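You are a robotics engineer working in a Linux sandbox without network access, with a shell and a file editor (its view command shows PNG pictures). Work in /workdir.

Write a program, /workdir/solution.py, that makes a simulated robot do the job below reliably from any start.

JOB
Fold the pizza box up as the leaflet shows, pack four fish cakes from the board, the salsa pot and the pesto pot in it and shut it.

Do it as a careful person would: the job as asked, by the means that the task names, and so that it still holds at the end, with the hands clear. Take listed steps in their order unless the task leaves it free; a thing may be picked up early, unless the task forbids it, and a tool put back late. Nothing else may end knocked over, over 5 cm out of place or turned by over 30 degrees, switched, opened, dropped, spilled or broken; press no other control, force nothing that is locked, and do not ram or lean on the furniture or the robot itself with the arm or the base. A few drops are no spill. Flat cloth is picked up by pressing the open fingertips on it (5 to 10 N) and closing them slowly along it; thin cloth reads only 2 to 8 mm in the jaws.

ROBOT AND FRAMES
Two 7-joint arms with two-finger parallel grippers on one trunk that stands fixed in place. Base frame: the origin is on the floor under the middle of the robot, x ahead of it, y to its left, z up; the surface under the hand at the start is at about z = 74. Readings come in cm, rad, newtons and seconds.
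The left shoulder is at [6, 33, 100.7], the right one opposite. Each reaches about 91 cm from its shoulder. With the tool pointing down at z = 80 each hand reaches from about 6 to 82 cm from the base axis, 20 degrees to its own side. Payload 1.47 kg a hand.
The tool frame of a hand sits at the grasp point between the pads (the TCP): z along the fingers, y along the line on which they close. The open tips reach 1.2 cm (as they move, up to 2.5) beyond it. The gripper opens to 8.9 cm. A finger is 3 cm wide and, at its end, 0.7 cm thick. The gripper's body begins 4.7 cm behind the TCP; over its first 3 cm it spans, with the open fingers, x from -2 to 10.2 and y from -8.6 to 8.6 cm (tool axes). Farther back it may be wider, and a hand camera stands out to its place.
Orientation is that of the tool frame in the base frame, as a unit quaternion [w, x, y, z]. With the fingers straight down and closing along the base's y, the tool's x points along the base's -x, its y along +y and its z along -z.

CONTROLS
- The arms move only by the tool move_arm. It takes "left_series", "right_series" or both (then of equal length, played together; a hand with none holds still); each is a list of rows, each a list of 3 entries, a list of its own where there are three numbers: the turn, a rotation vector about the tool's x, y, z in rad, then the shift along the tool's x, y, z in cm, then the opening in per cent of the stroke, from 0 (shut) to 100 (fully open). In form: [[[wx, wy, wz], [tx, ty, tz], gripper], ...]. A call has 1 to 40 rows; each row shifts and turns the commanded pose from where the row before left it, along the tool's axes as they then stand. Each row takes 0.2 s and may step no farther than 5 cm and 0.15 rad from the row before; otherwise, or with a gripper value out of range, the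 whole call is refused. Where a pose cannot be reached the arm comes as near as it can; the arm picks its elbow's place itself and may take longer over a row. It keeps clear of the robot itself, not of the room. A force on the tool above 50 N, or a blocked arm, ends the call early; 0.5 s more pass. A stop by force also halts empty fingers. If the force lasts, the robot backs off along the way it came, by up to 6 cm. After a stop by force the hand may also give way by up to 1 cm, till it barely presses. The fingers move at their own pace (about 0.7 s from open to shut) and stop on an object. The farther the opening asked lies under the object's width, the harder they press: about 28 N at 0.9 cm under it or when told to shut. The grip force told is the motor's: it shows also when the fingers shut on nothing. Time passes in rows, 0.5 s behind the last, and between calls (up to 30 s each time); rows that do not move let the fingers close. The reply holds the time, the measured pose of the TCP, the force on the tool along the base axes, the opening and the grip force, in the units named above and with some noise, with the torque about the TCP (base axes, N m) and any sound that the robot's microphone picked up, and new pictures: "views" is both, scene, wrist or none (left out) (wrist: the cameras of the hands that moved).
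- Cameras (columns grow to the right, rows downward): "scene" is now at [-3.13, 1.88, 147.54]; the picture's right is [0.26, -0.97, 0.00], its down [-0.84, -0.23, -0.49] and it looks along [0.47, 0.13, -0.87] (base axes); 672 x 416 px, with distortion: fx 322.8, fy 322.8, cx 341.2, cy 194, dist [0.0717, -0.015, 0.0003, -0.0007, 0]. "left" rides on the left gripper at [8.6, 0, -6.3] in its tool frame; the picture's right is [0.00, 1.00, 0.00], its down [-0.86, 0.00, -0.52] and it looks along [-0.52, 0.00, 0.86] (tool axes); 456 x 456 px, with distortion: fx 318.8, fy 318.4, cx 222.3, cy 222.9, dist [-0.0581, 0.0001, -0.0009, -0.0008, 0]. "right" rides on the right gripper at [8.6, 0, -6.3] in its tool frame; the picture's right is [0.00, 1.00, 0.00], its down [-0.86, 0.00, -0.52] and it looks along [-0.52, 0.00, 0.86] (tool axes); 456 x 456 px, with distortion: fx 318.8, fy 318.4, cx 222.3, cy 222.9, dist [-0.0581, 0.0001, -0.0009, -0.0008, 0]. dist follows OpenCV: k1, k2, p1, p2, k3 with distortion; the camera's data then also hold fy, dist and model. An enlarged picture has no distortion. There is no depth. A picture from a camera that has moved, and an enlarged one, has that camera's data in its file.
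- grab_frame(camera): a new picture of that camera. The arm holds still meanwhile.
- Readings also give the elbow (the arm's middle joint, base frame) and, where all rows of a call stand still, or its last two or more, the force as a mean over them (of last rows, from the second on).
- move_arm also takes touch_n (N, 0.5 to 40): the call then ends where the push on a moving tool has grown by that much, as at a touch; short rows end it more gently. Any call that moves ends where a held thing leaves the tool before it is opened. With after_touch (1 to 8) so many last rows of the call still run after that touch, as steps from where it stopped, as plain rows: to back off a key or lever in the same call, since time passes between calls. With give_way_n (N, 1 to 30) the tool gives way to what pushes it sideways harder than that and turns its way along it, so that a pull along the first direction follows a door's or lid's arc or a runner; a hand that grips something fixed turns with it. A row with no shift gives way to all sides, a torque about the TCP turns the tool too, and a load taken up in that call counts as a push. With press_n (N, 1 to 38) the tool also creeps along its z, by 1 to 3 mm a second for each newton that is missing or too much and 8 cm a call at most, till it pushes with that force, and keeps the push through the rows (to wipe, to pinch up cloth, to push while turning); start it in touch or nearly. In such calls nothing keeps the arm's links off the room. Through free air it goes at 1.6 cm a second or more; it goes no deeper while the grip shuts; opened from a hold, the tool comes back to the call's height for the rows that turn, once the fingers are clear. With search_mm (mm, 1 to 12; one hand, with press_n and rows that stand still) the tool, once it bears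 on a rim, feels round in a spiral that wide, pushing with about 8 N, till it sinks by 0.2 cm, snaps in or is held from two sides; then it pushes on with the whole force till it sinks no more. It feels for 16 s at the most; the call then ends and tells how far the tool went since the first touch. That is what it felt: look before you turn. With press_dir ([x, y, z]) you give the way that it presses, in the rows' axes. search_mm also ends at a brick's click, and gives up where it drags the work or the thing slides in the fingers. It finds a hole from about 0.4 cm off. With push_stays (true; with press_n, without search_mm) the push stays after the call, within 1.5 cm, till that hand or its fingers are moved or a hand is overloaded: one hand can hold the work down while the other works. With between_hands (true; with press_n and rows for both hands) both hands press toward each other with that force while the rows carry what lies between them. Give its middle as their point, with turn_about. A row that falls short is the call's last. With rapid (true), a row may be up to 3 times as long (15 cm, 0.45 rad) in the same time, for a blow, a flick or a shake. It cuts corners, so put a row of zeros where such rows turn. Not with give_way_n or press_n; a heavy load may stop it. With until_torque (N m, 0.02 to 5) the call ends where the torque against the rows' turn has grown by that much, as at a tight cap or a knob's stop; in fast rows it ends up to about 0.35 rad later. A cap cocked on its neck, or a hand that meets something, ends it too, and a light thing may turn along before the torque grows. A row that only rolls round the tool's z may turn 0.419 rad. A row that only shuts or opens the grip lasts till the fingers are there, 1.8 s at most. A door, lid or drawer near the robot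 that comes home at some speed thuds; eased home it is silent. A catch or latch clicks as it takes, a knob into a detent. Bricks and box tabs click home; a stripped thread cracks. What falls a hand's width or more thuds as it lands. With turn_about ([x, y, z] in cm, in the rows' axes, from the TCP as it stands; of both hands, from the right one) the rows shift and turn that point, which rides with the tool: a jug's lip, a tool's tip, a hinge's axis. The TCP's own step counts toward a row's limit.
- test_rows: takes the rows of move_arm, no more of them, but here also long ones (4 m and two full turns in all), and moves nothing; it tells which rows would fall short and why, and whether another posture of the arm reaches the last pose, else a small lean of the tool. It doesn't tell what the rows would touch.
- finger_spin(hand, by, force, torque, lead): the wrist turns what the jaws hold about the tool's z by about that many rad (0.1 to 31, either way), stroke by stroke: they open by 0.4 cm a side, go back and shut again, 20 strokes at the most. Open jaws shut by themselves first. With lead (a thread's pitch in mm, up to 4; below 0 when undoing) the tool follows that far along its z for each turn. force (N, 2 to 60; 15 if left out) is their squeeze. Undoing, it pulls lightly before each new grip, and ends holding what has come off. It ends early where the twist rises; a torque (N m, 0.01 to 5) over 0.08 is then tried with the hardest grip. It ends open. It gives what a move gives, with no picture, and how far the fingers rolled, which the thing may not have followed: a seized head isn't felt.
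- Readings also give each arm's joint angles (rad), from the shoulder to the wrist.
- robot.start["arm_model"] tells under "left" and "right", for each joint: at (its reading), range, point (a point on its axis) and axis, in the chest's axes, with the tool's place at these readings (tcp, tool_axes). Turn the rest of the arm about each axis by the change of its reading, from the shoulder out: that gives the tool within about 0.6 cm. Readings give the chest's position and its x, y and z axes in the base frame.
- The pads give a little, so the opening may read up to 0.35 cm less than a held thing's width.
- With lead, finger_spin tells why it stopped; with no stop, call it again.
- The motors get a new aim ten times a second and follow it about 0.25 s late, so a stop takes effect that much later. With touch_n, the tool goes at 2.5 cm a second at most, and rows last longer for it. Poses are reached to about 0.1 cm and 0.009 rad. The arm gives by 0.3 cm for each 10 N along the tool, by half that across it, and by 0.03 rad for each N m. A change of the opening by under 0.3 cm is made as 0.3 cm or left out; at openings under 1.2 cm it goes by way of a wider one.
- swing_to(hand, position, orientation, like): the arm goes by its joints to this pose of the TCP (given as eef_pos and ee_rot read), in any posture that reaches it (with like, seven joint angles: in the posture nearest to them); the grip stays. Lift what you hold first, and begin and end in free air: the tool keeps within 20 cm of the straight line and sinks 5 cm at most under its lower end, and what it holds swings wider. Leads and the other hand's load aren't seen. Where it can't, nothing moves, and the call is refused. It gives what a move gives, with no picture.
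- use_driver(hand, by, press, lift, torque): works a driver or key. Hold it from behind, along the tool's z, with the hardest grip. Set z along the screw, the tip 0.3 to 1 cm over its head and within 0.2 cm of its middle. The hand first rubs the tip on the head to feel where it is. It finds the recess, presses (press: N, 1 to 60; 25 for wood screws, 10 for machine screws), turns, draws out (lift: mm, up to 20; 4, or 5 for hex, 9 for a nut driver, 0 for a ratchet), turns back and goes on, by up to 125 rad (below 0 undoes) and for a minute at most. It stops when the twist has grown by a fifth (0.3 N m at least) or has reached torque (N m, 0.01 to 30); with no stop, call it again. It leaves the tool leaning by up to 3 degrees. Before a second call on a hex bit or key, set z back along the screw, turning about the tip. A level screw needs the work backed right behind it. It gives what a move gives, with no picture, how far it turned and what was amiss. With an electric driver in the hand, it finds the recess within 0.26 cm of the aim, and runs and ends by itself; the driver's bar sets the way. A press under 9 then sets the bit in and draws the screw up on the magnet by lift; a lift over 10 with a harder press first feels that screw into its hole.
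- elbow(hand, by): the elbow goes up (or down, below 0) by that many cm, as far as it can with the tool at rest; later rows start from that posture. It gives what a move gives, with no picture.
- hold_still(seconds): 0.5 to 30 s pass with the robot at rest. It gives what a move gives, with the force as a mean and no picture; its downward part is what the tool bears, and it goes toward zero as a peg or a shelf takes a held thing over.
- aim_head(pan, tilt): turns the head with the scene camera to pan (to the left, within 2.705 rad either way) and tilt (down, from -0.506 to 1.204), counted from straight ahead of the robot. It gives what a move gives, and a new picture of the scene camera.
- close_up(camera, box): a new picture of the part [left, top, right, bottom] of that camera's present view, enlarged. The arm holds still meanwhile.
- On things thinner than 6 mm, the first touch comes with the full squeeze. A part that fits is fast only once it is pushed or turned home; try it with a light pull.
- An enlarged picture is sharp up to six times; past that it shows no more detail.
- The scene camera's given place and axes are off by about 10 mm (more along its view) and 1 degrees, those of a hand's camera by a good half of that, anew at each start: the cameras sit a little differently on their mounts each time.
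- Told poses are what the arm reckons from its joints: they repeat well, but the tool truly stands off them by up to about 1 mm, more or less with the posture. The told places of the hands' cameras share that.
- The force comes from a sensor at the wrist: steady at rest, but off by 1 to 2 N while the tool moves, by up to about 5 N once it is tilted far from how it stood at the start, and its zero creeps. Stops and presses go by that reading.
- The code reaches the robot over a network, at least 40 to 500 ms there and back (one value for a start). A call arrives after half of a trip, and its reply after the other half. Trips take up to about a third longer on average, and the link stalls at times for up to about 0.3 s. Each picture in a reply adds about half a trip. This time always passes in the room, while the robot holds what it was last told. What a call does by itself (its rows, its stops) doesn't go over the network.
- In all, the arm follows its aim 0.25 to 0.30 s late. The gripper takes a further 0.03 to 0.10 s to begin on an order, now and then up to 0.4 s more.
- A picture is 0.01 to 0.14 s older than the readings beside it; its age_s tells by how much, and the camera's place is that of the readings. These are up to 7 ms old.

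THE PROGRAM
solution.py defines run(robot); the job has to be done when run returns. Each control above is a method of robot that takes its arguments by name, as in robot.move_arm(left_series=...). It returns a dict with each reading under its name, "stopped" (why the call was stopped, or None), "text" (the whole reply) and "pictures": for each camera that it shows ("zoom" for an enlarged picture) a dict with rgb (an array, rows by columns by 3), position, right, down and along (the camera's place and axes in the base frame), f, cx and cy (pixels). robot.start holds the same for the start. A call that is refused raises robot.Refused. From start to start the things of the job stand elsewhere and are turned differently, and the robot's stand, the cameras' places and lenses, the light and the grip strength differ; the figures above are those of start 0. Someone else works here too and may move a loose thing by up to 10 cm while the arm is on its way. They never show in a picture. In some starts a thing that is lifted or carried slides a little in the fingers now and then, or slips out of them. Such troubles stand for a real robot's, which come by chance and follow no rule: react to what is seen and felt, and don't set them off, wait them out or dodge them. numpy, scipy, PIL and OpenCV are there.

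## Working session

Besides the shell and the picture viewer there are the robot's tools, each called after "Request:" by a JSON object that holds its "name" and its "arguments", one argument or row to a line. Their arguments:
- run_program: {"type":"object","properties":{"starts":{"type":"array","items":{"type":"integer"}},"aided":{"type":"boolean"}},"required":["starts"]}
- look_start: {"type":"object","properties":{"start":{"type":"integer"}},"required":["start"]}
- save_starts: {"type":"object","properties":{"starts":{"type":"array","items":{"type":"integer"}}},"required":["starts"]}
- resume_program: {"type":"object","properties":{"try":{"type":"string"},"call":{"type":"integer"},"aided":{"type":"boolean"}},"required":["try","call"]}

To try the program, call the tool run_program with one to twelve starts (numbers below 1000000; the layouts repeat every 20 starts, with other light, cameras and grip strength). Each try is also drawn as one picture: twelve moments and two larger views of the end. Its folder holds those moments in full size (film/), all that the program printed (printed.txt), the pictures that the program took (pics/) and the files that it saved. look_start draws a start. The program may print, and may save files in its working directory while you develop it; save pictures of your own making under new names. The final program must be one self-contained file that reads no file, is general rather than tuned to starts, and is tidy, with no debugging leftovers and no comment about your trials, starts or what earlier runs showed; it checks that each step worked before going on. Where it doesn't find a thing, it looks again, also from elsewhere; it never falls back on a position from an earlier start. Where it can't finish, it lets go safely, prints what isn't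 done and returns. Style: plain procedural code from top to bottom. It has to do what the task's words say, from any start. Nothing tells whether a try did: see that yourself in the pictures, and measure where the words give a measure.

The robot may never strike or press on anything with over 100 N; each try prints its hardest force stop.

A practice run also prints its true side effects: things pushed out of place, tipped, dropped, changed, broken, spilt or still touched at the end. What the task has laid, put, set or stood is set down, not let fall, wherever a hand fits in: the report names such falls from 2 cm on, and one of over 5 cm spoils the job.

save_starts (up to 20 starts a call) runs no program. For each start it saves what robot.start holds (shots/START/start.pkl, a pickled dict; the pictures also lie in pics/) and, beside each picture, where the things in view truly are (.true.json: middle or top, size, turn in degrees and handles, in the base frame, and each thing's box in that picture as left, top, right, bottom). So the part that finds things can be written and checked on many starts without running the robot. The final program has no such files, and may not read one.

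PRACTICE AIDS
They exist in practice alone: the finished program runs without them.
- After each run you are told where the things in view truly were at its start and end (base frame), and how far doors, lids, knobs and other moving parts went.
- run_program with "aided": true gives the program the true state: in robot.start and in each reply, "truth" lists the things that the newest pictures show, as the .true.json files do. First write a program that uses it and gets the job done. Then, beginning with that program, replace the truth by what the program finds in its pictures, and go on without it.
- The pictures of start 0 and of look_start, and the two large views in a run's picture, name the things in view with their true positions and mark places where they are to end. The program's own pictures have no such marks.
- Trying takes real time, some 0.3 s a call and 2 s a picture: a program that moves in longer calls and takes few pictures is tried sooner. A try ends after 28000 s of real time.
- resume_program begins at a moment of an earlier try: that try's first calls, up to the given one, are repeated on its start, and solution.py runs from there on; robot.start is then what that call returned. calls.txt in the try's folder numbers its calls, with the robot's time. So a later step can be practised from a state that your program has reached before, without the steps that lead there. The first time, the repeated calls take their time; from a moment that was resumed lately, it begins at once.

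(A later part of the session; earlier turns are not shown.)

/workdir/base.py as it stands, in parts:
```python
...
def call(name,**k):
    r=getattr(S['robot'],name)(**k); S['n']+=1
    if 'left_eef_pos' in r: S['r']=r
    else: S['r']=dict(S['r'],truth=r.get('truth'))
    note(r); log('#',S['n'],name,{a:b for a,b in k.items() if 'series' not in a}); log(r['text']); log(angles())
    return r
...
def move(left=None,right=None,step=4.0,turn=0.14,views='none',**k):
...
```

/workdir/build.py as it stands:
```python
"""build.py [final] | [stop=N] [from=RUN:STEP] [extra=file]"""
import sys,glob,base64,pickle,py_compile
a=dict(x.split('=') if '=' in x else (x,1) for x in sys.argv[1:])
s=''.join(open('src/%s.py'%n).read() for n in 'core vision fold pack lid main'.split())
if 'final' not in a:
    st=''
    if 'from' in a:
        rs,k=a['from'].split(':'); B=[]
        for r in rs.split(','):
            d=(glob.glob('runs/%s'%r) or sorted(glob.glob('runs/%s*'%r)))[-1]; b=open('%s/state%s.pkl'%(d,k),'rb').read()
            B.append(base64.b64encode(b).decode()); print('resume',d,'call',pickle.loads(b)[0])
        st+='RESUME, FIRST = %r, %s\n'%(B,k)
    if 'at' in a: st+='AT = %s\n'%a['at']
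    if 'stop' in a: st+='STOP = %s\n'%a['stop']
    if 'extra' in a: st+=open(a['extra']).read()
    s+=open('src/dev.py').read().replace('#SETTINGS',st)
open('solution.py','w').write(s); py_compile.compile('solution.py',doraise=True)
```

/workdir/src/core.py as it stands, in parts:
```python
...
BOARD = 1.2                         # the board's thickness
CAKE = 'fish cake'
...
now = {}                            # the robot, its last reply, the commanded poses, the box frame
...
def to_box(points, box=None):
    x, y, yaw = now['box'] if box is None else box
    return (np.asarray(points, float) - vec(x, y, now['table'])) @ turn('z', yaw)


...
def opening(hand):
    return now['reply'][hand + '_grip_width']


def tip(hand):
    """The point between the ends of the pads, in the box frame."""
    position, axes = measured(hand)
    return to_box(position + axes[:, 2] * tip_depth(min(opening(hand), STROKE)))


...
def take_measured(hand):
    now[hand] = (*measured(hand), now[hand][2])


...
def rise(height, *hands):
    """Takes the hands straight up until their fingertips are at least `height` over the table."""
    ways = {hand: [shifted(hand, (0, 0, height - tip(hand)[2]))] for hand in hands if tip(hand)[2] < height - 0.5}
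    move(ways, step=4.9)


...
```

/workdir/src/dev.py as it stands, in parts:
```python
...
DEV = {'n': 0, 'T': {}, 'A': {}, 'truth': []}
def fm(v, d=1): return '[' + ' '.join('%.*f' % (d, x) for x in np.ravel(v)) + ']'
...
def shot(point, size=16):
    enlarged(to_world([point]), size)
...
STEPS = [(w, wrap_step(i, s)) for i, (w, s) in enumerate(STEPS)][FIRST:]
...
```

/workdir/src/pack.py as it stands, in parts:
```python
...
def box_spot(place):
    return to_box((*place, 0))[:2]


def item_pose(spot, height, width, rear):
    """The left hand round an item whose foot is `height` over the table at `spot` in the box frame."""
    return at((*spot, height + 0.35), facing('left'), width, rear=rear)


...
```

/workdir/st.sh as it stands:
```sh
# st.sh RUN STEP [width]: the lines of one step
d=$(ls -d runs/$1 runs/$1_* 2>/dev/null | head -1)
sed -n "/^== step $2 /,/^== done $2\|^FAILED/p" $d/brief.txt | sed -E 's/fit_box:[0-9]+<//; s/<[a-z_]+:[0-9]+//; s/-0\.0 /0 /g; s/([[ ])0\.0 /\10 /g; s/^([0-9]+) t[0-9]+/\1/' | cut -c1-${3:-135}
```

```bash
cd /workdir && sh st.sh 091_start32 8 200 | sed -n 71,112p | grep -v "fit"; echo; sh st.sh 091_start34 8 200 | grep -v "   fit" | sed -n 20,90p
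```

```text
312 look_down:984 L[21.8 38.5 6.9] F[1.1 -0.5 0.1] w6.6 g0.1 
   items 313 p[21.8 33.3] a2.0 e[0.02 -0.03]
314 pack_item:1057 L[21.6 33.3 5.0] F[0.9 -0.6 0.3] w6.6 g0.0 
315 pack_item:1058 L[21.6 33.3 1.9] F[1.1 -0.6 0.3] w6.6 g0.1 
316 pack_item:1060 L[21.6 33.4 2.0] F[0.9 -0.5 0.1] w5.0 g1.7 
317 tighten:1024 L[21.6 33.4 1.9] F[0.9 -0.6 0.1] w4.9 g19.5 
319 carry:1036 L[-3.9 5.2 1.1] F[1.0 -0.5 -0.4] w4.9 g19.6 
320 pack_item:1065 L[-3.9 5.2 1.2] F[0.9 -0.5 0.1] w5.6 g0.0 
321 rise:295 L[-3.9 5.2 6.9] F[0.7 -0.4 -0.1] w5.6 g0.0 
322 stand_back:1001 L[-0.2 42.2 22.1] F[1.1 -0.8 0.1] w6.6 g0.0 
323 unwind:288 L[0.1 42.0 22.0] F[0.8 -0.5 0.3] w6.6 g0.1 R[9.3 -29.5 24.2] F[-0.1 0.8 0.5] w3.5 g0.0 
   items 325 f[3.3 -5.6] a21.8 e[-0.57 0.05] f[3.1 -0.2] a21.7 e[-0.54 -0.12] f[-4.3 -0.2] a21.6 e[-0.47 0.00] f[4.3 14.3] a20.3 e[-0.81 -0.32] s[3.3 4.9] a1.7 e[-0.30 -0.14] p[-4.0 5.2] a1.6 e[-0.03 
326 look_down:984 L[4.3 19.4 6.9] F[1.2 -0.8 -0.1] w6.6 g0.1 
   items 327 f[5.1 14.6] a16.7 e[-0.02 -0.03]
328 pack_item:1057 L[5.1 14.6 3.8] F[0.8 -0.9 0.3] w6.6 g0.1 
329 pack_item:1058 L[5.1 14.6 1.6] F[0.6 -0.3 1.4] w6.6 g0.1 
330 pack_item:1065 L[5.2 14.6 1.6] F[0.7 -0.4 1.4] w6.6 g0.4 
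331 rise:295 L[5.1 14.6 7.0] F[0.9 -0.4 0.0] w6.6 g0.1 
332 stand_back:1001 L[0 42.0 22.0] F[1.0 -0.5 0.0] w6.6 g0.0 
   items 334 f[3.2 -5.6] a21.8 e[-0.60 0.06] f[3.0 -0.2] a21.7 e[-0.56 -0.11] f[-4.3 -0.2] a21.5 e[-0.45 0.01] f[4.3 14.3] a20.2 e[-0.82 -0.32] s[3.3 4.9] a1.7 e[-0.31 -0.14] p[-3.9 5.2] a1.6 e[-0.02 
335 look_down:984 L[4.3 19.3 6.9] F[1.3 -0.9 -0.1] w6.6 g0.1 
   items 336 f[5.1 14.6] a16.6 e[-0.01 -0.04]
337 pack_item:1057 L[5.1 14.6 3.7] F[0.9 -0.5 -0.1] w6.6 g0.1 
338 pack_item:1058 L[5.1 14.6 1.6] F[0.9 -0.5 0.1] w6.6 g0.0 
339 pack_item:1065 L[5.2 14.6 1.6] F[0.9 -0.5 0.5] w6.6 g0.1 
340 rise:295 L[5.2 14.6 6.9] F[0.8 -0.5 0.1] w6.6 g0.1 
341 stand_back:1001 L[0 42.1 22.0] F[0.7 -0.6 -0.1] w6.6 g0.1 
   items 343 f[3.2 -5.6] a21.8 e[-0.60 0.06] f[3.0 -0.1] a21.7 e[-0.55 -0.11] f[-4.2 -0.2] a21.5 e[-0.45 -0.00] f[4.3 14.3] a20.3 e[-0.81 -0.32] s[3.3 4.9] a1.7 e[-0.28 -0.12] p[-3.9 5.2] a1.7 e[-0.01
344 look_down:984 L[4.4 19.4 6.9] F[1.4 -1.0 -0.2] w6.6 g0.2 
   items 345 f[5.1 14.6] a16.7 e[-0.01 -0.02]
346 pack_item:1057 L[5.2 14.6 3.8] F[1.2 -0.7 0.1] w6.6 g0.0 
347 pack_item:1058 L[5.3 14.6 1.6] F[0.6 -0.4 1.0] w6.6 g0.7 
348 pack_item:1065 L[5.3 14.6 1.6] F[0.8 -0.5 0.9] w6.6 g0.2 
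349 rise:295 L[5.2 14.7 7.0] F[1.0 -0.6 0.1] w6.6 g0.1 
350 stand_back:1001 L[-0.1 42.1 22.1] F[1.4 -0.7 -0.1] w6.6 g0.1 
   items 352 f[3.2 -5.6] a21.8 e[-0.60 0.06] f[3.0 -0.1] a21.8 e[-0.55 -0.11] f[-4.3 -0.2] a21.5 e[-0.45 0.00] f[4.3 14.4] a20.3 e[-0.81 -0.31] s[3.3 4.9] a1.7 e[-0.32 -0.12] p[-4.0 5.2] a1.6 e[-0.05 
353 look_down:984 L[4.3 19.4 6.9] F[1.3 -1.0 -0.2] w6.6 g0.0 

293 pack_item:1060 L[6.0 22.9 2.1] F[0 -0.4 -0.6] w4.5 g2.2 
294 tighten:1024 L[6.0 22.9 2.1] F[0 -0.4 -0.7] w4.3 g4.0 
296 carry:1036 L[-3.6 -5.6 1.2] F[0.1 -0.2 -1.3] w4.3 g3.8 
297 pack_item:1065 L[-3.6 -5.6 1.4] F[0.1 -0.3 -1.0] w5.5 g0.1 
298 rise:295 L[-3.6 -5.6 7.1] F[-0.2 -0.2 -0.4] w5.5 g0.1 
299 look_down:984 L[12.5 30.2 7.1] F[0 -0.1 -0.7] w6.5 g0.0 
   items 300 s[14.7 25.7] a2.1 e[0.00 0.14] p[9.6 30.2] a1.1 e[0.25 -0.15]
301 look_down:984 L[14.8 30.8 7.1] F[0.1 -0.7 -0.8] w6.5 g0.1 
   items 302 s[14.6 25.6] a2.1 e[-0.12 0.09] p[9.4 30.0] a1.0 e[0.02 -0.28]
303 pack_item:1057 L[14.7 25.6 5.2] F[-0.1 -0.6 -0.2] w6.5 g0.1 
304 pack_item:1058 L[14.7 25.6 2.1] F[0.1 -0.3 -0.6] w6.5 g0.1 
305 pack_item:1060 L[14.6 25.6 2.1] F[0.1 -0.2 -1.1] w5.0 g17.9 
307 carry:1036 L[3.6 -0.2 1.3] F[0.2 -0.3 -0.9] w5.0 g17.8 
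308 pack_item:1065 L[3.6 -0.2 1.4] F[0.2 -0.3 -0.6] w5.5 g0.1 
309 rise:295 L[3.6 -0.1 7.0] F[0 -0.4 -1.0] w5.5 g0.2 
310 look_down:984 L[-4.8 33.5 7.1] F[-0.2 0 -0.7] w6.5 g0.0 
   items 311 f[-4.7 28.5] a19.8 e[-0.05 0.11]
312 pack_item:1057 L[-4.6 28.5 5.1] F[-0.1 -0.3 -0.7] w6.5 g0.0 
313 pack_item:1058 L[-4.7 28.6 2.1] F[0.2 -0.3 -0.8] w6.5 g0.1 
314 pack_item:1060 L[-4.7 28.6 2.2] F[0.2 -0.4 -0.5] w4.6 g2.0 
315 tighten:1024 L[-4.7 28.6 2.2] F[0.3 -0.5 -0.4] w4.4 g5.2 
  ! 315 tighten:1024 stopped in row 4 (left hand): the held thing left the tool; the commanded pose is now the measured one
316 tighten:1024 L[-4.6 28.5 2.1] F[-0.3 0.6 2.2] w4.4 g3.3 
318 carry:1036 L[-3.5 -0.2 1.2] F[-0.4 0.2 1.8] w4.4 g3.6 
319 pack_item:1065 L[-3.5 -0.2 1.3] F[-0.2 -0.2 0.3] w5.6 g0.1 
320 rise:295 L[-3.6 -0.2 6.9] F[0.1 -0.2 -0.8] w5.6 g0.1 
321 look_down:984 L[3.5 36.0 6.9] F[0.1 -0.2 -0.8] w6.6 g0.1 
   items 322 f[3.5 31.0] a19.8 e[-0.05 0.14] p[9.7 30.4] a2.2 e[0.34 0.08]
323 pack_item:1057 L[3.6 31.0 4.9] F[0.2 -0.7 -0.5] w6.6 g0.1 
324 pack_item:1058 L[3.6 31.1 4.0] F[-0.4 -0.1 1.0] w6.6 g0.0 
325 pack_item:1065 L[3.6 31.1 4.0] F[-0.2 -0.4 0.3] w6.6 g0.0 
326 rise:295 L[3.6 31.2 6.9] F[-0.1 -0.3 -0.7] w6.6 g0.1 
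327 stand_back:1001 L[-0.1 42.0 22.0] F[0.5 -0.1 -1.1] w6.6 g0.0 
   items 329 f[-4.2 -0.4] a21.5 e[-0.67 0.19] f[3.0 -5.5] a21.4 e[-0.61 0.27] f[-4.2 -5.4] a20.7 e[-0.63 0.27] f[3.5 30.9] a20.4 e[-0.08 -0.02] s[3.1 -0.2] a1.5 e[-0.47 0.05] p[9.9 30.6] a1.7 e[0.47 0
330 look_down:984 L[3.4 35.9 6.9] F[0.5 -0.5 -1.0] w6.6 g0.0 
   items 331 f[3.5 31.0] a19.8 e[-0.03 0.14] p[9.7 30.4] a2.2 e[0.30 0.11]
332 pack_item:1057 L[3.5 31.0 5.0] F[0 -0.4 -0.8] w6.6 g0.1 
333 pack_item:1058 L[3.5 31.0 4.0] F[0.1 -0.3 -0.4] w6.6 g0.1 
334 pack_item:1065 L[3.5 31.0 4.0] F[0 -0.3 -0.2] w6.6 g0.1 
335 rise:295 L[3.5 31.1 6.9] F[-0.2 -0.1 -0.5] w6.6 g0.1 
336 stand_back:1001 L[0.1 41.9 21.9] F[0.1 -0.4 -0.8] w6.6 g0.1 
   items 338 f[-4.2 -0.4] a21.5 e[-0.67 0.19] f[3.0 -5.5] a21.4 e[-0.61 0.27] f[-4.2 -5.4] a20.7 e[-0.63 0.27] f[3.5 30.9] a20.4 e[-0.09 -0.02] s[3.2 -0.1] a1.5 e[-0.46 0.07] p[8.9 30.1] a1.8 e[-0.53 
339 look_down:984 L[3.5 36.0 7.0] F[0.2 -0.6 -0.8] w6.6 g0.2 
   items 340 f[3.5 31.0] a19.8 e[-0.05 0.12] p[9.8 30.4] a2.2 e[0.33 0.07]
341 pack_item:1057 L[3.6 31.0 5.0] F[0.2 -0.3 -0.6] w6.6 g0.1 
342 pack_item:1058 L[3.6 31.1 4.0] F[-0.7 -0.5 0.9] w6.6 g0.1 
343 pack_item:1065 L[3.5 31.1 4.0] F[-0.2 -0.5 -0.3] w6.6 g0.0 
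344 rise:295 L[3.5 31.1 7.0] F[-0.3 -0.6 -0.9] w6.6 g0.2 
345 stand_back:1001 L[-0.1 42.0 21.9] F[0.3 -1.0 -0.9] w6.6 g0.1 
   items 347 f[-4.2 -0.4] a21.5 e[-0.68 0.18] f[3.0 -5.5] a21.4 e[-0.61 0.27] f[-4.2 -5.4] a20.6 e[-0.63 0.27] f[3.5 30.9] a20.4 e[-0.08 -0.02] s[3.2 -0.1] a1.5 e[-0.46 0.08] p[8.9 30.1] a1.9 e[-0.64 
348 look_down:984 L[3.4 35.9 6.8] F[0.7 -0.6 -1.1] w6.6 g0.0 
   items 349 f[3.5 31.0] a19.8 e[-0.05 0.12] p[9.9 30.4] a2.2 e[0.30 0.10]
350 pack_item:1057 L[3.5 30.9 4.9] F[-0.2 -0.5 -0.6] w6.6 g0.0 
351 pack_item:1058 L[3.5 31.0 4.0] F[-0.7 0 1.6] w6.6 g0.2 
352 pack_item:1065 L[3.5 31.0 4.0] F[-0.5 -0.3 2.0] w6.6 g0.5 
353 rise:295 L[3.4 31.0 6.9] F[-0.3 -0.2 -0.8] w6.6 g0.0 
354 stand_back:1001 L[-0.1 42.0 21.9] F[0 -0.3 -0.6] w6.6 g0.1 
   items 356 f[-4.2 -0.4] a21.5 e[-0.67 0.19] f[3.0 -5.5] a21.4 e[-0.62 0.28] f[-4.2 -5.4] a20.7 e[-0.63 0.28] f[3.5 30.9] a20.5 e[-0.07 -0.01] s[3.1 -0.1] a1.5 e[-0.51 0.09] p[9.9 30.7] a1.3 e[0.52 0
357 look_down:984 L[3.4 36.0 6.7] F[0.5 -0.6 -1.0] w6.6 g0.0 
   items 358 f[3.5 31.0] a19.8 e[-0.04 0.11] p[9.7 30.5] a2.2 e[0.31 0.10]
359 pack_item:1057 L[3.4 30.9 4.8] F[0 -0.3 -0.6] w6.6 g0.1 
360 pack_item:1058 L[3.4 31.0 4.1] F[0.1 -0.5 -0.4] w6.6 g0.1 
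361 pack_item:1065 L[3.4 31.0 4.1] F[0.2 -0.4 -0.4] w6.6 g0.0 
362 rise:295 L[3.4 31.0 7.0] F[0 -0.2 -0.9] w6.6 g0.1 
363 stand_back:1001 L[-0.1 42.0 22.0] F[-0.1 -0.6 -0.5] w6.6 g0.1 
   items 365 f[-4.2 -0.4] a21.5 e[-0.67 0.19] f[3.0 -5.5] a21.4 e[-0.62 0.27] f[-4.2 -5.4] a20.7 e[-0.63 0.27] f[3.5 30.9] a20.5 e[-0.07 -0.02] s[3.2 -0.1] a1.5 e[-0.47 0.07] p[9.4 30.4] a1.8 e[-0.04 
366 look_down:984 L[3.5 36.0 6.9] F[0.5 -0.9 -1.2] w6.6 g0.1 
   items 367 f[3.5 31.0] a19.8 e[-0.04 0.12] p[9.7 30.5] a2.2 e[0.30 0.07]
368 pack_item:1057 L[3.5 31.0 5.0] F[0.1 0 -0.8] w6.6 g0.1 
369 pack_item:1058 L[3.6 31.0 4.0] F[-0.4 -0.5 1.2] w6.6 g0.1 
370 pack_item:1065 L[3.5 31.1 4.0] F[-0.2 -0.4 0.7] w6.6 g0.0 
```

```bash
cd /workdir && cat > grip.py <<'E'
import sys,glob,re
for d in sum([sorted(glob.glob('runs/%s*'%a)) for a in sys.argv[1:]],[]):
    out=[]; cur=None
    for l in open(d+'/brief.txt'):
        m=re.match(r'\d+ t\d+ (pack_item|tighten|carry|take_item|grip)\S* L\[(\S+) (\S+) (\S+)\] F\[\S+ \S+ (\S+)\] w(\S+) g(\S+)',l)
        if re.match(r'\d+ t\d+ look_down',l):
            if cur: out.append(cur)
            cur=''
        if m and float(m.group(6))<5.3: cur+=' %s%s/%s'%('c' if m.group(1)=='carry' else '',m.group(6),m.group(7))
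        if l.startswith('  !') and 'left the tool' in l and cur: cur+='!'
    if cur: out.append(cur)
    print(d[5:],' |'.join(out))
E
python3 grip.py 088 091; grep -A22 "^# 267 " runs/091_start32/log.txt | cut -c1-200
```

```text
088_start21  4.6/1.6 4.4/4.2! 4.3/3.0 c4.3/3.2 | 4.6/2.3! 4.6/1.7 4.3/3.4 c4.3/3.7 | 4.6/2.3! 4.6/2.3 4.2/4.1 c4.2/4.2 | 4.6/1.2 4.4/6.7! 4.3/3.4 c4.3/3.2 | 5.0/26.9 c5.0/27.2 | 5.0/18.5 c5.0/18.7!
088_start23  4.6/1.7 4.4/3.8 c4.4/3.8 | 4.7/3.2! 4.6/2.0 4.4/3.1 c4.4/3.9 | 5.0/4.1 c5.0/3.3 | 4.6/1.6 4.3/4.1 c4.3/3.1 | 4.6/1.5 4.4/3.1 c4.4/3.6 | 5.0/3.0 c5.0/1.9!
088_start25  4.6/2.0 4.4/3.2 c4.4/3.6 | 4.6/1.2! 4.6/1.5 4.3/3.7 c4.4/4.0 | 4.6/1.3 4.3/3.5 c4.3/3.3 | 4.6/1.7! 4.6/1.4 4.3/3.6 c4.3/3.0 | 5.0/16.5 c5.0/16.8 | 5.0/18.3 c5.0/18.9 c5.0/18.9!
088_start27  5.0/26.5 c5.0/26.5 | 4.6/1.6 4.4/3.6 c4.4/3.8 | 5.0/18.1 c5.0/17.9 | 4.6/1.4! 4.6/1.4 4.4/4.2 c4.3/3.5 | 4.6/2.3 4.4/4.1 c4.4/4.0 | 4.6/2.1 4.4/4.5 c4.4/3.9!
088_start29  4.6/1.1 4.3/3.2 c4.3/3.2 | 4.9/27.5 c4.9/26.8 | 4.6/1.7 4.3/3.2 c4.3/3.2 | 4.6/1.4 4.4/3.0 c4.4/3.6 | 5.0/27.9 c5.0/27.2 | 4.6/0.7 4.6/1.3! 4.4/5.6! 4.3/2.6 c4.3/2.0!
088_start30  5.0/18.3 c5.0/18.9 | 4.5/1.8 4.3/3.8 c4.3/3.1 | 5.0/16.7 c5.0/16.4 | 4.5/1.5 4.3/3.2 c4.3/3.6 | 4.5/1.9 4.3/2.7 c4.3/2.7 | 4.5/1.1 4.2/3.7 c4.2/3.2!
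091_start31  4.5/1.2 4.3/3.4 c4.3/3.3 | 4.4/1.9 4.3/3.5 c4.3/3.3 | 4.5/1.6 4.3/3.6 c4.3/3.3 | 4.5/1.9 4.3/3.5 c4.3/3.7 | 5.0/18.6 c5.0/18.5 | 5.0/16.5 c5.0/16.7!
091_start32  4.5/2.3 4.3/3.4 c4.3/3.9 | 4.6/2.2 4.4/8.9! 4.2/11.5! 4.4/1.7! 4.1/16.9 c4.2/0.0 | 4.6/2.8! 4.6/1.8 4.3/3.9 c4.3/3.5 | 4.6/1.4 4.4/8.5! 4.3/4.3! 4.3/4.4 c4.3/3.9 | 5.0/2.3 5.0/19.2 c5.0/19.0 | 5.0/1.7 4.9/19.5 c4.9/19.6
091_start33  4.6/1.1 4.5/6.5! 4.3/2.8 c4.3/2.8 | 4.5/2.1 4.3/4.0 c4.3/4.4 | 5.0/23.4 c5.0/23.9 | 4.5/2.0 4.5/7.3! 4.3/3.3 c4.3/3.1 | 4.6/2.4! 4.7/3.4! 4.6/3.1 c4.6/0.8 | 5.0/18.4 c5.0/18.0!
091_start34  4.6/1.6 4.4/9.1! 4.3/3.9 c4.3/4.1 | 4.5/2.2 4.3/4.0 c4.3/3.8 | 5.0/17.9 c5.0/17.8 | 4.6/2.0 4.4/5.2! 4.4/3.3 c4.4/3.6
091_start35  5.0/19.0 c5.0/18.4 | 5.0/16.9 c5.0/17.3 | 4.6/1.7 4.3/3.8 c4.3/3.8 | 4.6/1.2 4.3/3.4 c4.3/3.5 | 4.6/1.3 4.3/3.2 c4.3/3.2 | 4.6/0.7 4.3/3.6 c4.3/3.1 c4.3/3.2!
091_start36  5.0/17.5 c5.0/17.9 | 5.0/18.4 c5.0/18.6 c5.0/18.4 | 4.6/1.7! 4.6/1.9 4.3/3.7 c4.3/2.9 | 4.6/1.3 4.3/3.5 c4.3/3.8 c4.3/3.8 | 4.6/1.6 4.4/3.6 c4.4/3.6 | 4.6/1.6 4.3/3.9 c4.3/4.0 c4.3/4.0!
091_start37  5.0/27.8 c5.0/27.8 | 5.0/18.6 c5.0/19.0 | 4.6/2.1! 4.6/2.1 4.3/4.2 c4.3/3.9 | 4.6/2.4 4.3/3.4 c4.3/3.8 | 4.6/3.0! 4.6/1.5 4.2/4.3 c4.2/4.3 | 4.6/1.1 4.5/1.0! 4.3/3.0 c4.3/3.0 c4.3/3.4!
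# 267 move_arm {} {'left_series': 4}
time: 499.1
left_eef_pos: [52.26, 14.14, 78.18]
left_ee_rot: [-0.093, -0.701, 0.701, -0.092]
left_contact_force: [0.6, -0.5, 0.2]
left_mean force: [0.52, -0.47, 0.3]
left_ft_torque: [0.07, 0.1, -0.05]
left_grip_width: 4.44
left_finger_force: 8.9
left_joint angles: [0.442, 0.367, -0.119, 2.18, 0.546, 0.583, -1.695]
left_elbow: [20.1, 27.01, 126.21]
right_eef_pos: [52.21, -36.09, 100.46]
right_ee_rot: [-0.146, -0.691, 0.693, -0.146]
right_contact_force: [0.0, 1.0, 0.7]
right_mean force: [0.12, 1.03, 0.53]
right_ft_torque: [-0.12, 0.0, 0.0]
right_grip_width: 3.49
right_finger_force: 0.1
right_joint angles: [-0.585, -0.024, 0.703, 1.99, -0.419, 1.251, 1.841]
right_elbow: [10.59, -32.01, 130.1]
left joints allow a turn about the tool's z of: [2.443, -5.061]
chest position: [-0.01, -0.0, 100.7]
chest axes: [[1.0, 0.0, 0.0], [0.0, 1.0, 0.0], [0.0, 0.0, 1.0]]
```

```bash
cd /workdir && cat > x4.py <<'E'
def trial():
    take_measured('left')
    spot = tip('left')[:2]
    def cake():
        t = min([t for t in DEV['truth'] if t['name'] == CAKE], key=lambda t: np.linalg.norm(box_spot(t['centre'][:2]) - spot))
        return t
    print({k: v for k, v in cake().items()})
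    for rear, dz, dy in ((15, 0, 0), (15, -0.2, 0), (15, 0, 0.5), (15, 0, -0.5), (0, 0, 0), (0, -0.2, 0), (0, 0, 0.5), (25, 0, 0), (15, 0, 0)):
        out = ''
        spot = box_spot(cake()['centre'][:2])
        move({'left': [item_pose(spot + (0, dy), BOARD + dz, 5.6, rear)]}, settle=2, step=0.5)
        for width in (5.1, 4.75, 4.42, 4.1):
            ok = move({'left': [item_pose(spot + (0, dy), BOARD + dz, width, rear)]}, settle=3, carrying=True)
            out += ' | %.2f/%.1f%s' % (opening('left'), now['reply']['left_finger_force'], '' if ok else '!')
            for k in range(2):
                call('hold_still', seconds=0.5); out += ' %.1f' % now['reply']['left_finger_force']
        t = cake()
        print(rear, dz, dy, out, fm(to_box(t['centre']) - (*spot, 0), 2), t.get('tilt'), round(t['yaw']))
        move({'left': [item_pose(spot + (0, dy), BOARD + dz, 5.6, rear)]}, settle=2)
    raise SystemExit
STEPS[8] = ('x', trial)
E
python3 build.py from=091_start32:8 at=265 extra=x4.py
```

```text
resume runs/091_start32 call 248
```

Request:
{"name": "resume_program", "arguments": {
  "try": "091_start32",
  "call": 265,
  "aided": true
}}

```text
start 32: the program ran to its end; ended at 653 s after 126 calls; force stops 0; side effects: none; picture: runs/092_start32/film.png
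truly, at the start (base frame, cm): pizza box middle [47.1, -17.2, 74.1], turned -166.0 degrees; fish cake middle [52.2, 13.6, 76.2], turned -177.0 degrees; pizza box inside top [47.1, -17.4, 74.3], turned -166.0 degrees; fish cake middle [64.2, 13.4, 76.2], turned -127.0 degrees; fish cake middle [58.0, 7.5, 76.2], turned 133.0 degrees; fish cake middle [58.5, 19.5, 76.2], turned -77.0 degrees; salsa pot middle [70.8, 19.6, 76.5], turned -47.0 degrees; pesto pot middle [65.0, 25.7, 76.5], turned -27.0 degrees; pizza box front wall middle [44.2, -5.5, 74.1], turned to -0.0 degrees (shut 90.0, open 0.0); pizza box wall top middle [43.6, -2.8, 74.1], turned to -0.0 degrees (shut 90.0, open 0.0); pizza box right side middle [35.3, -20.0, 74.1], turned to 0.0 degrees (shut 90.0, open 0.0); pizza box inner wall middle [43.0, -0.2, 74.1], turned to 0.0 degrees (shut 90.0, open 0.0); pizza box right front ear middle [32.5, -8.1, 74.1], turned to -0.0 degrees (shut 90.0, open 0.0); pizza box left side middle [58.8, -14.4, 74.1], turned to 0.0 degrees (shut 90.0, open 0.0); pizza box left front ear middle [55.9, -2.5, 74.1], turned to -0.0 degrees (shut 90.0, open 0.0); pizza box back wall middle [49.9, -28.9, 74.1], turned to -0.0 degrees (shut 90.0, open 0.0)
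truly, at the end (base frame, cm): pizza box middle [43.0, -7.5, 74.1], turned 180.0 degrees; fish cake middle [46.9, -13.2, 75.3], turned 133.0 degrees; pizza box inside top [43.0, -7.7, 74.3], turned 180.0 degrees; fish cake middle [64.3, 13.4, 76.2], turned -127.0 degrees; fish cake middle [52.3, 13.4, 76.2], turned -173.0 degrees; fish cake middle [58.5, 19.5, 76.2], turned -77.0 degrees; salsa pot middle [70.8, 19.6, 76.5], turned -47.0 degrees; pesto pot middle [65.0, 25.7, 76.5], turned -27.0 degrees; board middle [61.5, 16.6, 74.6], turned -47.0 degrees; pizza box left front ear middle [49.8, 1.8, 76.6], turned to 89.6 degrees (shut 90.0, open 0.0); pizza box lid flap middle [42.9, -35.3, 90.1], turned to 58.8 degrees (shut 90.0, open 0.0); pizza box front wall middle [43.0, 2.2, 76.6], turned to 89.5 degrees (shut 90.0, open 0.0); pizza box wall top middle [43.0, 1.9, 79.0], turned to 81.2 degrees (shut 90.0, open 0.0); pizza box inner wall middle [43.0, 1.5, 76.7], turned to 97.9 degrees (shut 90.0, open 0.0); pizza box left lid wing middle [52.2, -27.4, 84.3], turned to 89.9 degrees (shut 90.0, open 0.0); pizza box left side middle [52.7, -7.5, 76.6], turned to 88.8 degrees (shut 90.0, open 0.0)
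truly, parts that move: pizza box front wall turns from 90 (shut) to 0 (open) degrees: -0 at the start, -0 to 90.6 on the way, 89.5 at the end; pizza box wall top turns from 90 (shut) to 0 (open) degrees: -0 at the start, -0 to 97.4 on the way, 81.2 at the end; pizza box right side turns from 90 (shut) to 0 (open) degrees: 0 at the start, 0 to 145.2 on the way, 90.6 at the end; pizza box inner wall turns from 90 (shut) to 0 (open) degrees: 0 at the start, -1.6 to 109.1 on the way, 97.9 at the end; pizza box right front ear turns from 90 (shut) to 0 (open) degrees: -0 at the start, -25.2 to 154.2 on the way, 89.6 at the end; pizza box left side turns from 90 (shut) to 0 (open) degrees: 0 at the start, 0 to 147.8 on the way, 88.8 at the end; pizza box left front ear turns from 90 (shut) to 0 (open) degrees: -0 at the start, -32.3 to 152.7 on the way, 89.6 at the end; pizza box back wall turns from 90 (shut) to 0 (open) degrees: -0 at the start, -0 to 38 on the way, 37.6 at the end
{'name': 'fish cake', 'centre': [52.2, 13.6, 76.2], 'size': [5.0, 5.0, 2.1], 'yaw': -177.0, 'tilt': 0, 'foot_top_z': [75.2, 77.3]}
15 0 0  | 5.12/0.1 0.1 0.2 | 4.76/0.4 0.4 0.5 | 4.61/4.4! 2.9 2.5 | 4.33/3.9 3.9 5.1 [0.00 0.00 2.20] 0 -177
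15 -0.2 0  | 5.04/0.1 0.0 0.1 | 4.80/0.6! 0.4 0.9 | 4.56/3.1! 2.2 2.2 | 4.48/6.9! 0.1 19.3 [0.00 0.00 2.20] 0 -176
15 0 0.5  | 5.08/0.1 0.1 0.1 | 4.72/0.3 0.7 0.1 | 4.68/0.1! 0.1 0.0 | 4.20/4.0 3.1 4.4 [0.00 0.00 2.20] 0 -175
15 0 -0.5  | 5.04/0.0 0.0 0.0 | 4.76/0.1 0.3 0.1 | 4.52/1.9! 3.3 1.5 | 4.40/5.2! 0.1 16.5 [0.10 -0.00 2.20] 0 -174
0 0 0  | 5.17/0.1 0.1 0.1 | 4.80/1.3 0.6 0.9 | 4.61/2.8! 2.3 2.4 | 4.24/3.9 4.4 3.7 [0.00 0.00 2.20] 0 -174
0 -0.2 0  | 5.12/0.1 0.0 0.1 | 4.76/0.3 0.9 0.8 | 4.56/1.2! 0.1 1.7 | 4.28/3.4 3.2 3.5 [0.00 0.00 2.30] 0 -174
0 0 0.5  | 5.12/0.0 0.1 0.1 | 4.76/1.0 1.7 0.8 | 4.52/5.2! 2.5 1.1 | 4.33/8.7! 0.0 2.2 [0.00 0.00 2.20] 0 -172
25 0 0  | 5.08/0.0 0.1 0.0 | 4.80/0.1 0.0 0.0 | 4.44/1.5 1.0 1.3 | 4.28/4.4! 2.5 2.4 [-0.00 -0.10 2.20] 0 -173
15 0 0  | 5.08/0.1 0.0 0.1 | 4.76/0.0 0.1 0.1 | 4.44/1.6 1.1 1.2 | 4.33/5.4! 0.1 15.3 [0.00 0.00 2.20] 0 -173
t653 391 bw=38 fw=90 iw=98 lbe=86 lf=59 lfe=90 llw=90 ls=89 rbe=92 rfe=90 rlw=96 rs=91 wt=81
```

```bash
cd /workdir && cat > x4.py <<'E'
def trial():
    take_measured('left')
    spot = tip('left')[:2]
    def cake():
        t = min([t for t in DEV['truth'] if t['name'] == CAKE], key=lambda t: np.linalg.norm(box_spot(t['centre'][:2]) - spot))
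        return t
    for name, widths in (('4.5', (4.5,)), ('4.3', (4.3,)), ('4.1', (4.1,)), ('4.8 4.48 4.16', (4.8, 4.48, 4.16)), ('3.9', (3.9,))):
        out = ''
        for k in range(6):
            spot = box_spot(cake()['centre'][:2])
            move({'left': [item_pose(spot, BOARD, 5.4, 15)]}, settle=1, step=0.5)
            ok = move({'left': [item_pose(spot, BOARD, width, 15) for width in widths for _ in range(3)]}, settle=2, carrying=True)
            out += ' | %.2f/%.1f%s' % (opening('left'), now['reply']['left_finger_force'], '' if ok else '!')
            for k in range(3):
                call('hold_still', seconds=0.5); out += ' %.1f' % now['reply']['left_finger_force']
        print(name, out)
    raise SystemExit
STEPS[8] = ('x', trial)
E
python3 build.py from=091_start32:8 at=265 extra=x4.py
```

```text
resume runs/091_start32 call 248
```

Request:
{"name": "resume_program", "arguments": {
  "try": "091_start32",
  "call": 265,
  "aided": true
}}

```text
start 32: the program ran to its end; ended at 681 s after 150 calls; force stops 0; side effects: fish cake is still touched; picture: runs/093_start32/film.png
truly, at the start (base frame, cm): pizza box middle [47.1, -17.2, 74.1], turned -166.0 degrees; fish cake middle [52.2, 13.6, 76.2], turned -177.0 degrees; pizza box inside top [47.1, -17.4, 74.3], turned -166.0 degrees; fish cake middle [64.2, 13.4, 76.2], turned -127.0 degrees; fish cake middle [58.0, 7.5, 76.2], turned 133.0 degrees; fish cake middle [58.5, 19.5, 76.2], turned -77.0 degrees; salsa pot middle [70.8, 19.6, 76.5], turned -47.0 degrees; pesto pot middle [65.0, 25.7, 76.5], turned -27.0 degrees; pizza box front wall middle [44.2, -5.5, 74.1], turned to -0.0 degrees (shut 90.0, open 0.0); pizza box wall top middle [43.6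, -2.8, 74.1], turned to -0.0 degrees (shut 90.0, open 0.0); pizza box right side middle [35.3, -20.0, 74.1], turned to 0.0 degrees (shut 90.0, open 0.0); pizza box inner wall middle [43.0, -0.2, 74.1], turned to 0.0 degrees (shut 90.0, open 0.0); pizza box right front ear middle [32.5, -8.1, 74.1], turned to -0.0 degrees (shut 90.0, open 0.0); pizza box left side middle [58.8, -14.4, 74.1], turned to 0.0 degrees (shut 90.0, open 0.0); pizza box left front ear middle [55.9, -2.5, 74.1], turned to -0.0 degrees (shut 90.0, open 0.0); pizza box back wall middle [49.9, -28.9, 74.1], turned to -0.0 degrees (shut 90.0, open 0.0)
truly, at the end (base frame, cm): pizza box middle [43.0, -7.5, 74.1], turned 180.0 degrees; fish cake middle [46.9, -13.2, 75.3], turned 133.0 degrees; pizza box inside top [43.0, -7.7, 74.3], turned 180.0 degrees; fish cake middle [64.2, 13.4, 76.2], turned -127.0 degrees; fish cake middle [51.9, 13.5, 76.2], turned -171.0 degrees; fish cake middle [58.5, 19.5, 76.2], turned -77.0 degrees; salsa pot middle [70.8, 19.6, 76.5], turned -47.0 degrees; board middle [61.5, 16.6, 74.6], turned -47.0 degrees; pizza box lid flap middle [42.9, -35.3, 90.1], turned to 58.8 degrees (shut 90.0, open 0.0); pizza box front wall middle [43.0, 2.2, 76.6], turned to 89.5 degrees (shut 90.0, open 0.0); pizza box wall top middle [43.0, 1.9, 79.0], turned to 81.2 degrees (shut 90.0, open 0.0); pizza box inner wall middle [43.0, 1.5, 76.7], turned to 97.9 degrees (shut 90.0, open 0.0); pizza box left lid wing middle [52.2, -27.4, 84.3], turned to 89.9 degrees (shut 90.0, open 0.0); pizza box lid middle [42.9, -28.3, 82.6], turned to -0.4 degrees (shut 90.0, open 0.0); pizza box left side middle [52.7, -7.5, 76.6], turned to 88.8 degrees (shut 90.0, open 0.0); pizza box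 right lid wing middle [33.9, -27.4, 84.3], turned to 95.9 degrees (shut 90.0, open 0.0)
truly, parts that move: pizza box front wall turns from 90 (shut) to 0 (open) degrees: -0 at the start, -0 to 89.5 on the way, 89.5 at the end; pizza box wall top turns from 90 (shut) to 0 (open) degrees: -0 at the start, -0 to 81.2 on the way, 81.2 at the end; pizza box right side turns from 90 (shut) to 0 (open) degrees: 0 at the start, 0 to 90.6 on the way, 90.6 at the end; pizza box inner wall turns from 90 (shut) to 0 (open) degrees: 0 at the start, 0 to 97.9 on the way, 97.9 at the end; pizza box right front ear turns from 90 (shut) to 0 (open) degrees: -0 at the start, -0 to -0 on the way, -0 at the end; pizza box left side turns from 90 (shut) to 0 (open) degrees: 0 at the start, 0 to 88.8 on the way, 88.8 at the end; pizza box left front ear turns from 90 (shut) to 0 (open) degrees: -0 at the start, -0 to -0 on the way, -0 at the end; pizza box back wall turns from 90 (shut) to 0 (open) degrees: -0 at the start, -0 to -0 on the way, -0 at the end
4.5  | 4.61/2.1! 1.2 1.3 1.6 | 4.56/1.7 1.3 1.5 1.7 | 4.56/1.6 1.0 2.2 1.9 | 4.61/1.2! 0.6 1.3 1.2 | 4.56/1.9 1.2 1.4 2.2 | 4.56/1.5 2.1 2.5 1.9
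4.3  | 4.63/1.7! 0.1 3.6 3.4 | 4.48/3.7! 2.0 2.8 2.2 | 4.24/5.1 4.7 4.8 4.9 | 4.24/4.1 4.9 4.5 4.9 | 4.24/4.2 4.8 4.6 4.8 | 4.63/0.5! 0.2 0.0 3.6
4.1  | 4.40/6.6! 0.0 16.2 3.8 | 4.20/4.3 3.5 3.9 3.9 | 4.33/8.1! 3.5 3.8 3.7 | 4.28/4.2! 3.4 3.4 4.0 | 4.20/3.6 3.8 3.9 3.1 | 4.20/3.5 3.3 4.0 3.8
4.8 4.48 4.16  | 4.44/4.9! 2.7 2.9 3.6 | 4.28/2.1! 3.1 3.2 2.2 | 4.48/5.3! 6.0 3.2 2.9 | 4.35/4.3! 0.0 12.7 3.6 | 4.33/4.0! 3.2 2.7 2.9 | 4.35/4.5! 2.5 13.8 5.4
3.9  | 4.12/4.8 5.2 5.5 5.5 | 4.05/5.8 5.2 5.3 5.4 | 4.12/4.6 5.1 5.3 5.2 | 4.07/5.4 5.7 5.2 5.3 | 4.12/4.4 5.5 5.6 5.1 | 4.07/4.7 4.9 5.9 4.7
t681 415 bw=38 fw=90 iw=98 lbe=86 lf=59 lfe=90 llw=90 ls=89 rbe=92 rfe=90 rlw=96 rs=91 wt=81
```

```bash
cd /workdir && cat > x4.py <<'E'
def trial():
    take_measured('left')
    def cakes():
        return sorted([t for t in DEV['truth'] if t['name'] == CAKE and box_spot(t['centre'][:2])[1] > 12], key=lambda t: t['centre'][0])
    spots = [box_spot(t['centre'][:2]) for t in cakes()]
    rise(8, 'left')
    for spot, hard in zip(spots, (3.95, 3.4, 0.5)):
        move({'left': [item_pose(spot, h, 6.6, 15) for h in (7, BOARD + 2, BOARD)]}, settle=2, step=2)
        out = ''
        for width in (4.5, 5.6, hard, 5.6, 4.5, 5.6):
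            ok = move({'left': [item_pose(spot, BOARD, width, 15)]}, settle=4, carrying=True)
            out += ' | %.2f/%.1f%s' % (opening('left'), now['reply']['left_finger_force'], '' if ok else '!')
            for k in range(4 if width < 5 else 0):
                call('hold_still', seconds=1); out += ' %.1f' % now['reply']['left_finger_force']
        print(hard, out)
        move({'left': [item_pose(spot, 7, 6.6, 15)]}, settle=2, step=2)
    print(cakes())
    shot((*np.mean(spots, axis=0), 2), 12)
    raise SystemExit
STEPS[8] = ('x', trial)
E
python3 build.py from=091_start32:8 at=265 extra=x4.py
```

```text
resume runs/091_start32 call 248
```

Request:
{"name": "resume_program", "arguments": {
  "try": "091_start32",
  "call": 265,
  "aided": true
}}

```text
start 32: the program ran to its end; ended at 598 s after 62 calls; force stops 0; side effects: fish cake broken; picture: runs/094_start32/film.png
truly, at the start (base frame, cm): pizza box middle [47.1, -17.2, 74.1], turned -166.0 degrees; fish cake middle [52.2, 13.6, 76.2], turned -177.0 degrees; pizza box inside top [47.1, -17.4, 74.3], turned -166.0 degrees; fish cake middle [64.2, 13.4, 76.2], turned -127.0 degrees; fish cake middle [58.0, 7.5, 76.2], turned 133.0 degrees; fish cake middle [58.5, 19.5, 76.2], turned -77.0 degrees; salsa pot middle [70.8, 19.6, 76.5], turned -47.0 degrees; pesto pot middle [65.0, 25.7, 76.5], turned -27.0 degrees; pizza box front wall middle [44.2, -5.5, 74.1], turned to -0.0 degrees (shut 90.0, open 0.0); pizza box wall top middle [43.6, -2.8, 74.1], turned to -0.0 degrees (shut 90.0, open 0.0); pizza box right side middle [35.3, -20.0, 74.1], turned to 0.0 degrees (shut 90.0, open 0.0); pizza box inner wall middle [43.0, -0.2, 74.1], turned to 0.0 degrees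 (shut 90.0, open 0.0); pizza box right front ear middle [32.5, -8.1, 74.1], turned to -0.0 degrees (shut 90.0, open 0.0); pizza box left side middle [58.8, -14.4, 74.1], turned to 0.0 degrees (shut 90.0, open 0.0); pizza box left front ear middle [55.9, -2.5, 74.1], turned to -0.0 degrees (shut 90.0, open 0.0); pizza box back wall middle [49.9, -28.9, 74.1], turned to -0.0 degrees (shut 90.0, open 0.0)
truly, at the end (base frame, cm): pizza box middle [43.0, -7.5, 74.1], turned 180.0 degrees; fish cake middle [46.9, -13.2, 75.3], turned 133.0 degrees; pizza box inside top [43.0, -7.7, 74.3], turned 180.0 degrees; fish cake middle [64.2, 13.5, 76.2], turned -127.0 degrees; fish cake middle [52.2, 13.7, 76.2], turned -176.0 degrees; fish cake middle [58.5, 19.5, 76.2], turned -78.0 degrees; salsa pot middle [70.8, 19.6, 76.5], turned -47.0 degrees; pesto pot middle [65.0, 25.7, 76.5], turned -27.0 degrees; board middle [61.5, 16.6, 74.6], turned -47.0 degrees; pizza box lid flap middle [42.9, -35.3, 90.1], turned to 58.8 degrees (shut 90.0, open 0.0); pizza box left lid wing middle [52.2, -27.4, 84.3], turned to 89.9 degrees (shut 90.0, open 0.0); pizza box lid middle [42.9, -28.3, 82.6], turned to -0.4 degrees (shut 90.0, open 0.0); pizza box wall top middle [43.0, 1.9, 79.0], turned to 81.2 degrees (shut 90.0, open 0.0); pizza box front wall middle [43.0, 2.2, 76.6], turned to 89.5 degrees (shut 90.0, open 0.0); pizza box left side middle [52.7, -7.5, 76.6], turned to 88.8 degrees (shut 90.0, open 0.0); pizza box inner wall middle [43.0, 1.5, 76.7], turned to 97.9 degrees (shut 90.0, open 0.0)
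truly, parts that move: pizza box front wall turns from 90 (shut) to 0 (open) degrees: -0 at the start, -0 to 89.5 on the way, 89.5 at the end; pizza box wall top turns from 90 (shut) to 0 (open) degrees: -0 at the start, -0 to 81.2 on the way, 81.2 at the end; pizza box right side turns from 90 (shut) to 0 (open) degrees: 0 at the start, 0 to 90.6 on the way, 90.6 at the end; pizza box inner wall turns from 90 (shut) to 0 (open) degrees: 0 at the start, 0 to 97.9 on the way, 97.9 at the end; pizza box right front ear turns from 90 (shut) to 0 (open) degrees: -0 at the start, -0 to -0 on the way, -0 at the end; pizza box left side turns from 90 (shut) to 0 (open) degrees: 0 at the start, 0 to 88.8 on the way, 88.8 at the end; pizza box left front ear turns from 90 (shut) to 0 (open) degrees: -0 at the start, -0 to -0 on the way, -0 at the end; pizza box back wall turns from 90 (shut) to 0 (open) degrees: -0 at the start, -0 to -0 on the way, -0 at the end
3.95  | 4.76/0.0! 4.0 1.8 1.9 2.0 | 5.56/0.1 | 4.16/5.8 6.0 5.9 6.3 5.8 | 5.60/0.1 | 4.61/1.1! 1.3 1.2 1.4 2.0 | 5.56/0.1
3.4  | 4.63/3.3! 2.5 2.4 2.6 2.0 | 5.56/0.0 | 3.79/11.2 11.4 11.2 11.0 11.3 | 5.64/0.1 | 4.48/0.8 1.3 1.4 1.4 1.6 | 5.56/0.0
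0.5  | 4.63/2.4! 1.4 0.9 1.4 2.1 | 5.56/0.0 | 3.49/16.2 17.3 17.5 17.7 17.3 | 5.64/0.1 | 4.52/0.2 0.1 0.1 0.0 0.0 | 5.64/0.1
[{'name': 'fish cake', 'centre': [52.2, 13.7, 76.2], 'size': [5.0, 5.0, 2.1], 'yaw': -176.0, 'tilt': 0, 'foot_top_z': [75.2, 77.3]}, {'name': 'fish cake', 'centre': [58.5, 19.5, 76.2], 'size': [5.0, 5.0, 2.1], 'yaw': -78.0, 'tilt': 0, 'foot_top_z': [75.2, 77.3]}, {'name': 'fish cake', 'centre': [64.2, 13.5, 76.2], 'size': [5.0, 5.0, 2.1], 'yaw': -127.0, 'tilt': 0, 'foot_top_z': [75.2, 77.3]}]
t598 327 bw=38 fw=90 iw=98 lbe=86 lf=59 lfe=90 llw=90 ls=89 rbe=92 rfe=90 rlw=96 rs=91 wt=81
```

```bash
cd /workdir && grep "   items" runs/091_start34/brief.txt | head -4 | cut -c1-260; for d in runs/088* runs/091*; do echo $d $(grep "   fit" $d/brief.txt | python3 -c "
import sys,re,numpy as np
P=[(l.split()[1],np.array(re.findall(r'\[([^\]]*)\]',l)[0].split(),float)) for l in sys.stdin]
print([(b[0],np.round(b[1]-a[1],1).tolist()) for a,b in zip(P,P[1:]) if np.linalg.norm((b[1]-a[1])[:2])>2])"); done; cat runs/091_start34/printed.txt | head; ls runs/091_start34 | grep -v fit | head -30
```

```text
   items 277 f[5.9 22.9] a20.5 e[-0.14 -0.05] f[3.5 30.9] a20.2 e[-0.09 -0.02] f[-4.8 28.3] a20.2 e[-0.14 -0.05] f[-2.3 20.3] a20.2 e[-0.07 -0.06] s[12.3 25.1] a4.8 e[-2.34 -0.47] p[11.4 33.2] a2.0 e[-0.74 -0.31]
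   items 279 f[-2.2 20.4] a19.7 e[-0.02 0.07]
   items 290 f[6.0 23.0] a19.8 e[-0.08 0.06]
   items 300 s[14.7 25.7] a2.1 e[0.00 0.14] p[9.6 30.2] a1.1 e[0.25 -0.15]
runs/088_start21 [('13', [-7.5, -1.1, -14.6]), ('160', [5.3, 7.0, -1.4])]
runs/088_start23 [('12', [-1.4, 3.3, 6.0]), ('166', [5.6, 10.7, 2.3])]
runs/088_start25 [('163', [0.9, 10.2, 1.9])]
runs/088_start27 [('12', [3.0, -3.8, 14.8]), ('136', [-1.0, 7.5, 3.0])]
runs/088_start29 [('12', [3.5, 4.3, -4.4]), ('142', [0.8, 10.1, -0.6])]
runs/088_start30 [('161', [5.9, 5.3, 2.8])]
runs/091_start31 [('11', [2.2, 0.8, 7.3]), ('166', [0.9, 8.6, 5.4])]
runs/091_start32 [('13', [-3.2, 0.6, -9.3]), ('147', [0.7, 8.6, -0.1])]
runs/091_start33 [('12', [-0.9, -2.7, 13.7]), ('138', [0.3, 9.6, 1.9])]
runs/091_start34 [('156', [-1.2, 8.0, 2.8])]
runs/091_start35 [('13', [-11.4, 2.9, -4.1]), ('132', [-0.9, 9.8, 2.0])]
runs/091_start36 [('11', [1.2, -4.3, -1.7]), ('157', [-1.5, 9.7, 0.9])]
runs/091_start37 [('12', [0.4, 6.7, 0.5]), ('158', [-1.8, 9.4, 0.3])]
FAILED at 409 pack box[0.02 -0.12 0.31] bw=38 fw=90 iw=98 lbe=89 lf=58 lfe=90 llw=90 ls=90 rbe=91 rfe=90 rlw=95 rs=91 wt=82
Stopped: not everything is in the box. Not done: pack the box; shut the box
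t780 412 bw=38 fw=90 iw=98 lbe=89 lf=58 lfe=90 llw=90 ls=90 rbe=91 rfe=90 rlw=95 rs=91 wt=82
brief.txt
calls.txt
film
film.png
log.txt
pics
printed.txt
solution.py
state0.pkl
state1.pkl
state2.pkl
state3.pkl
state4.pkl
state5.pkl
state6.pkl
state7.pkl
state8.pkl
```

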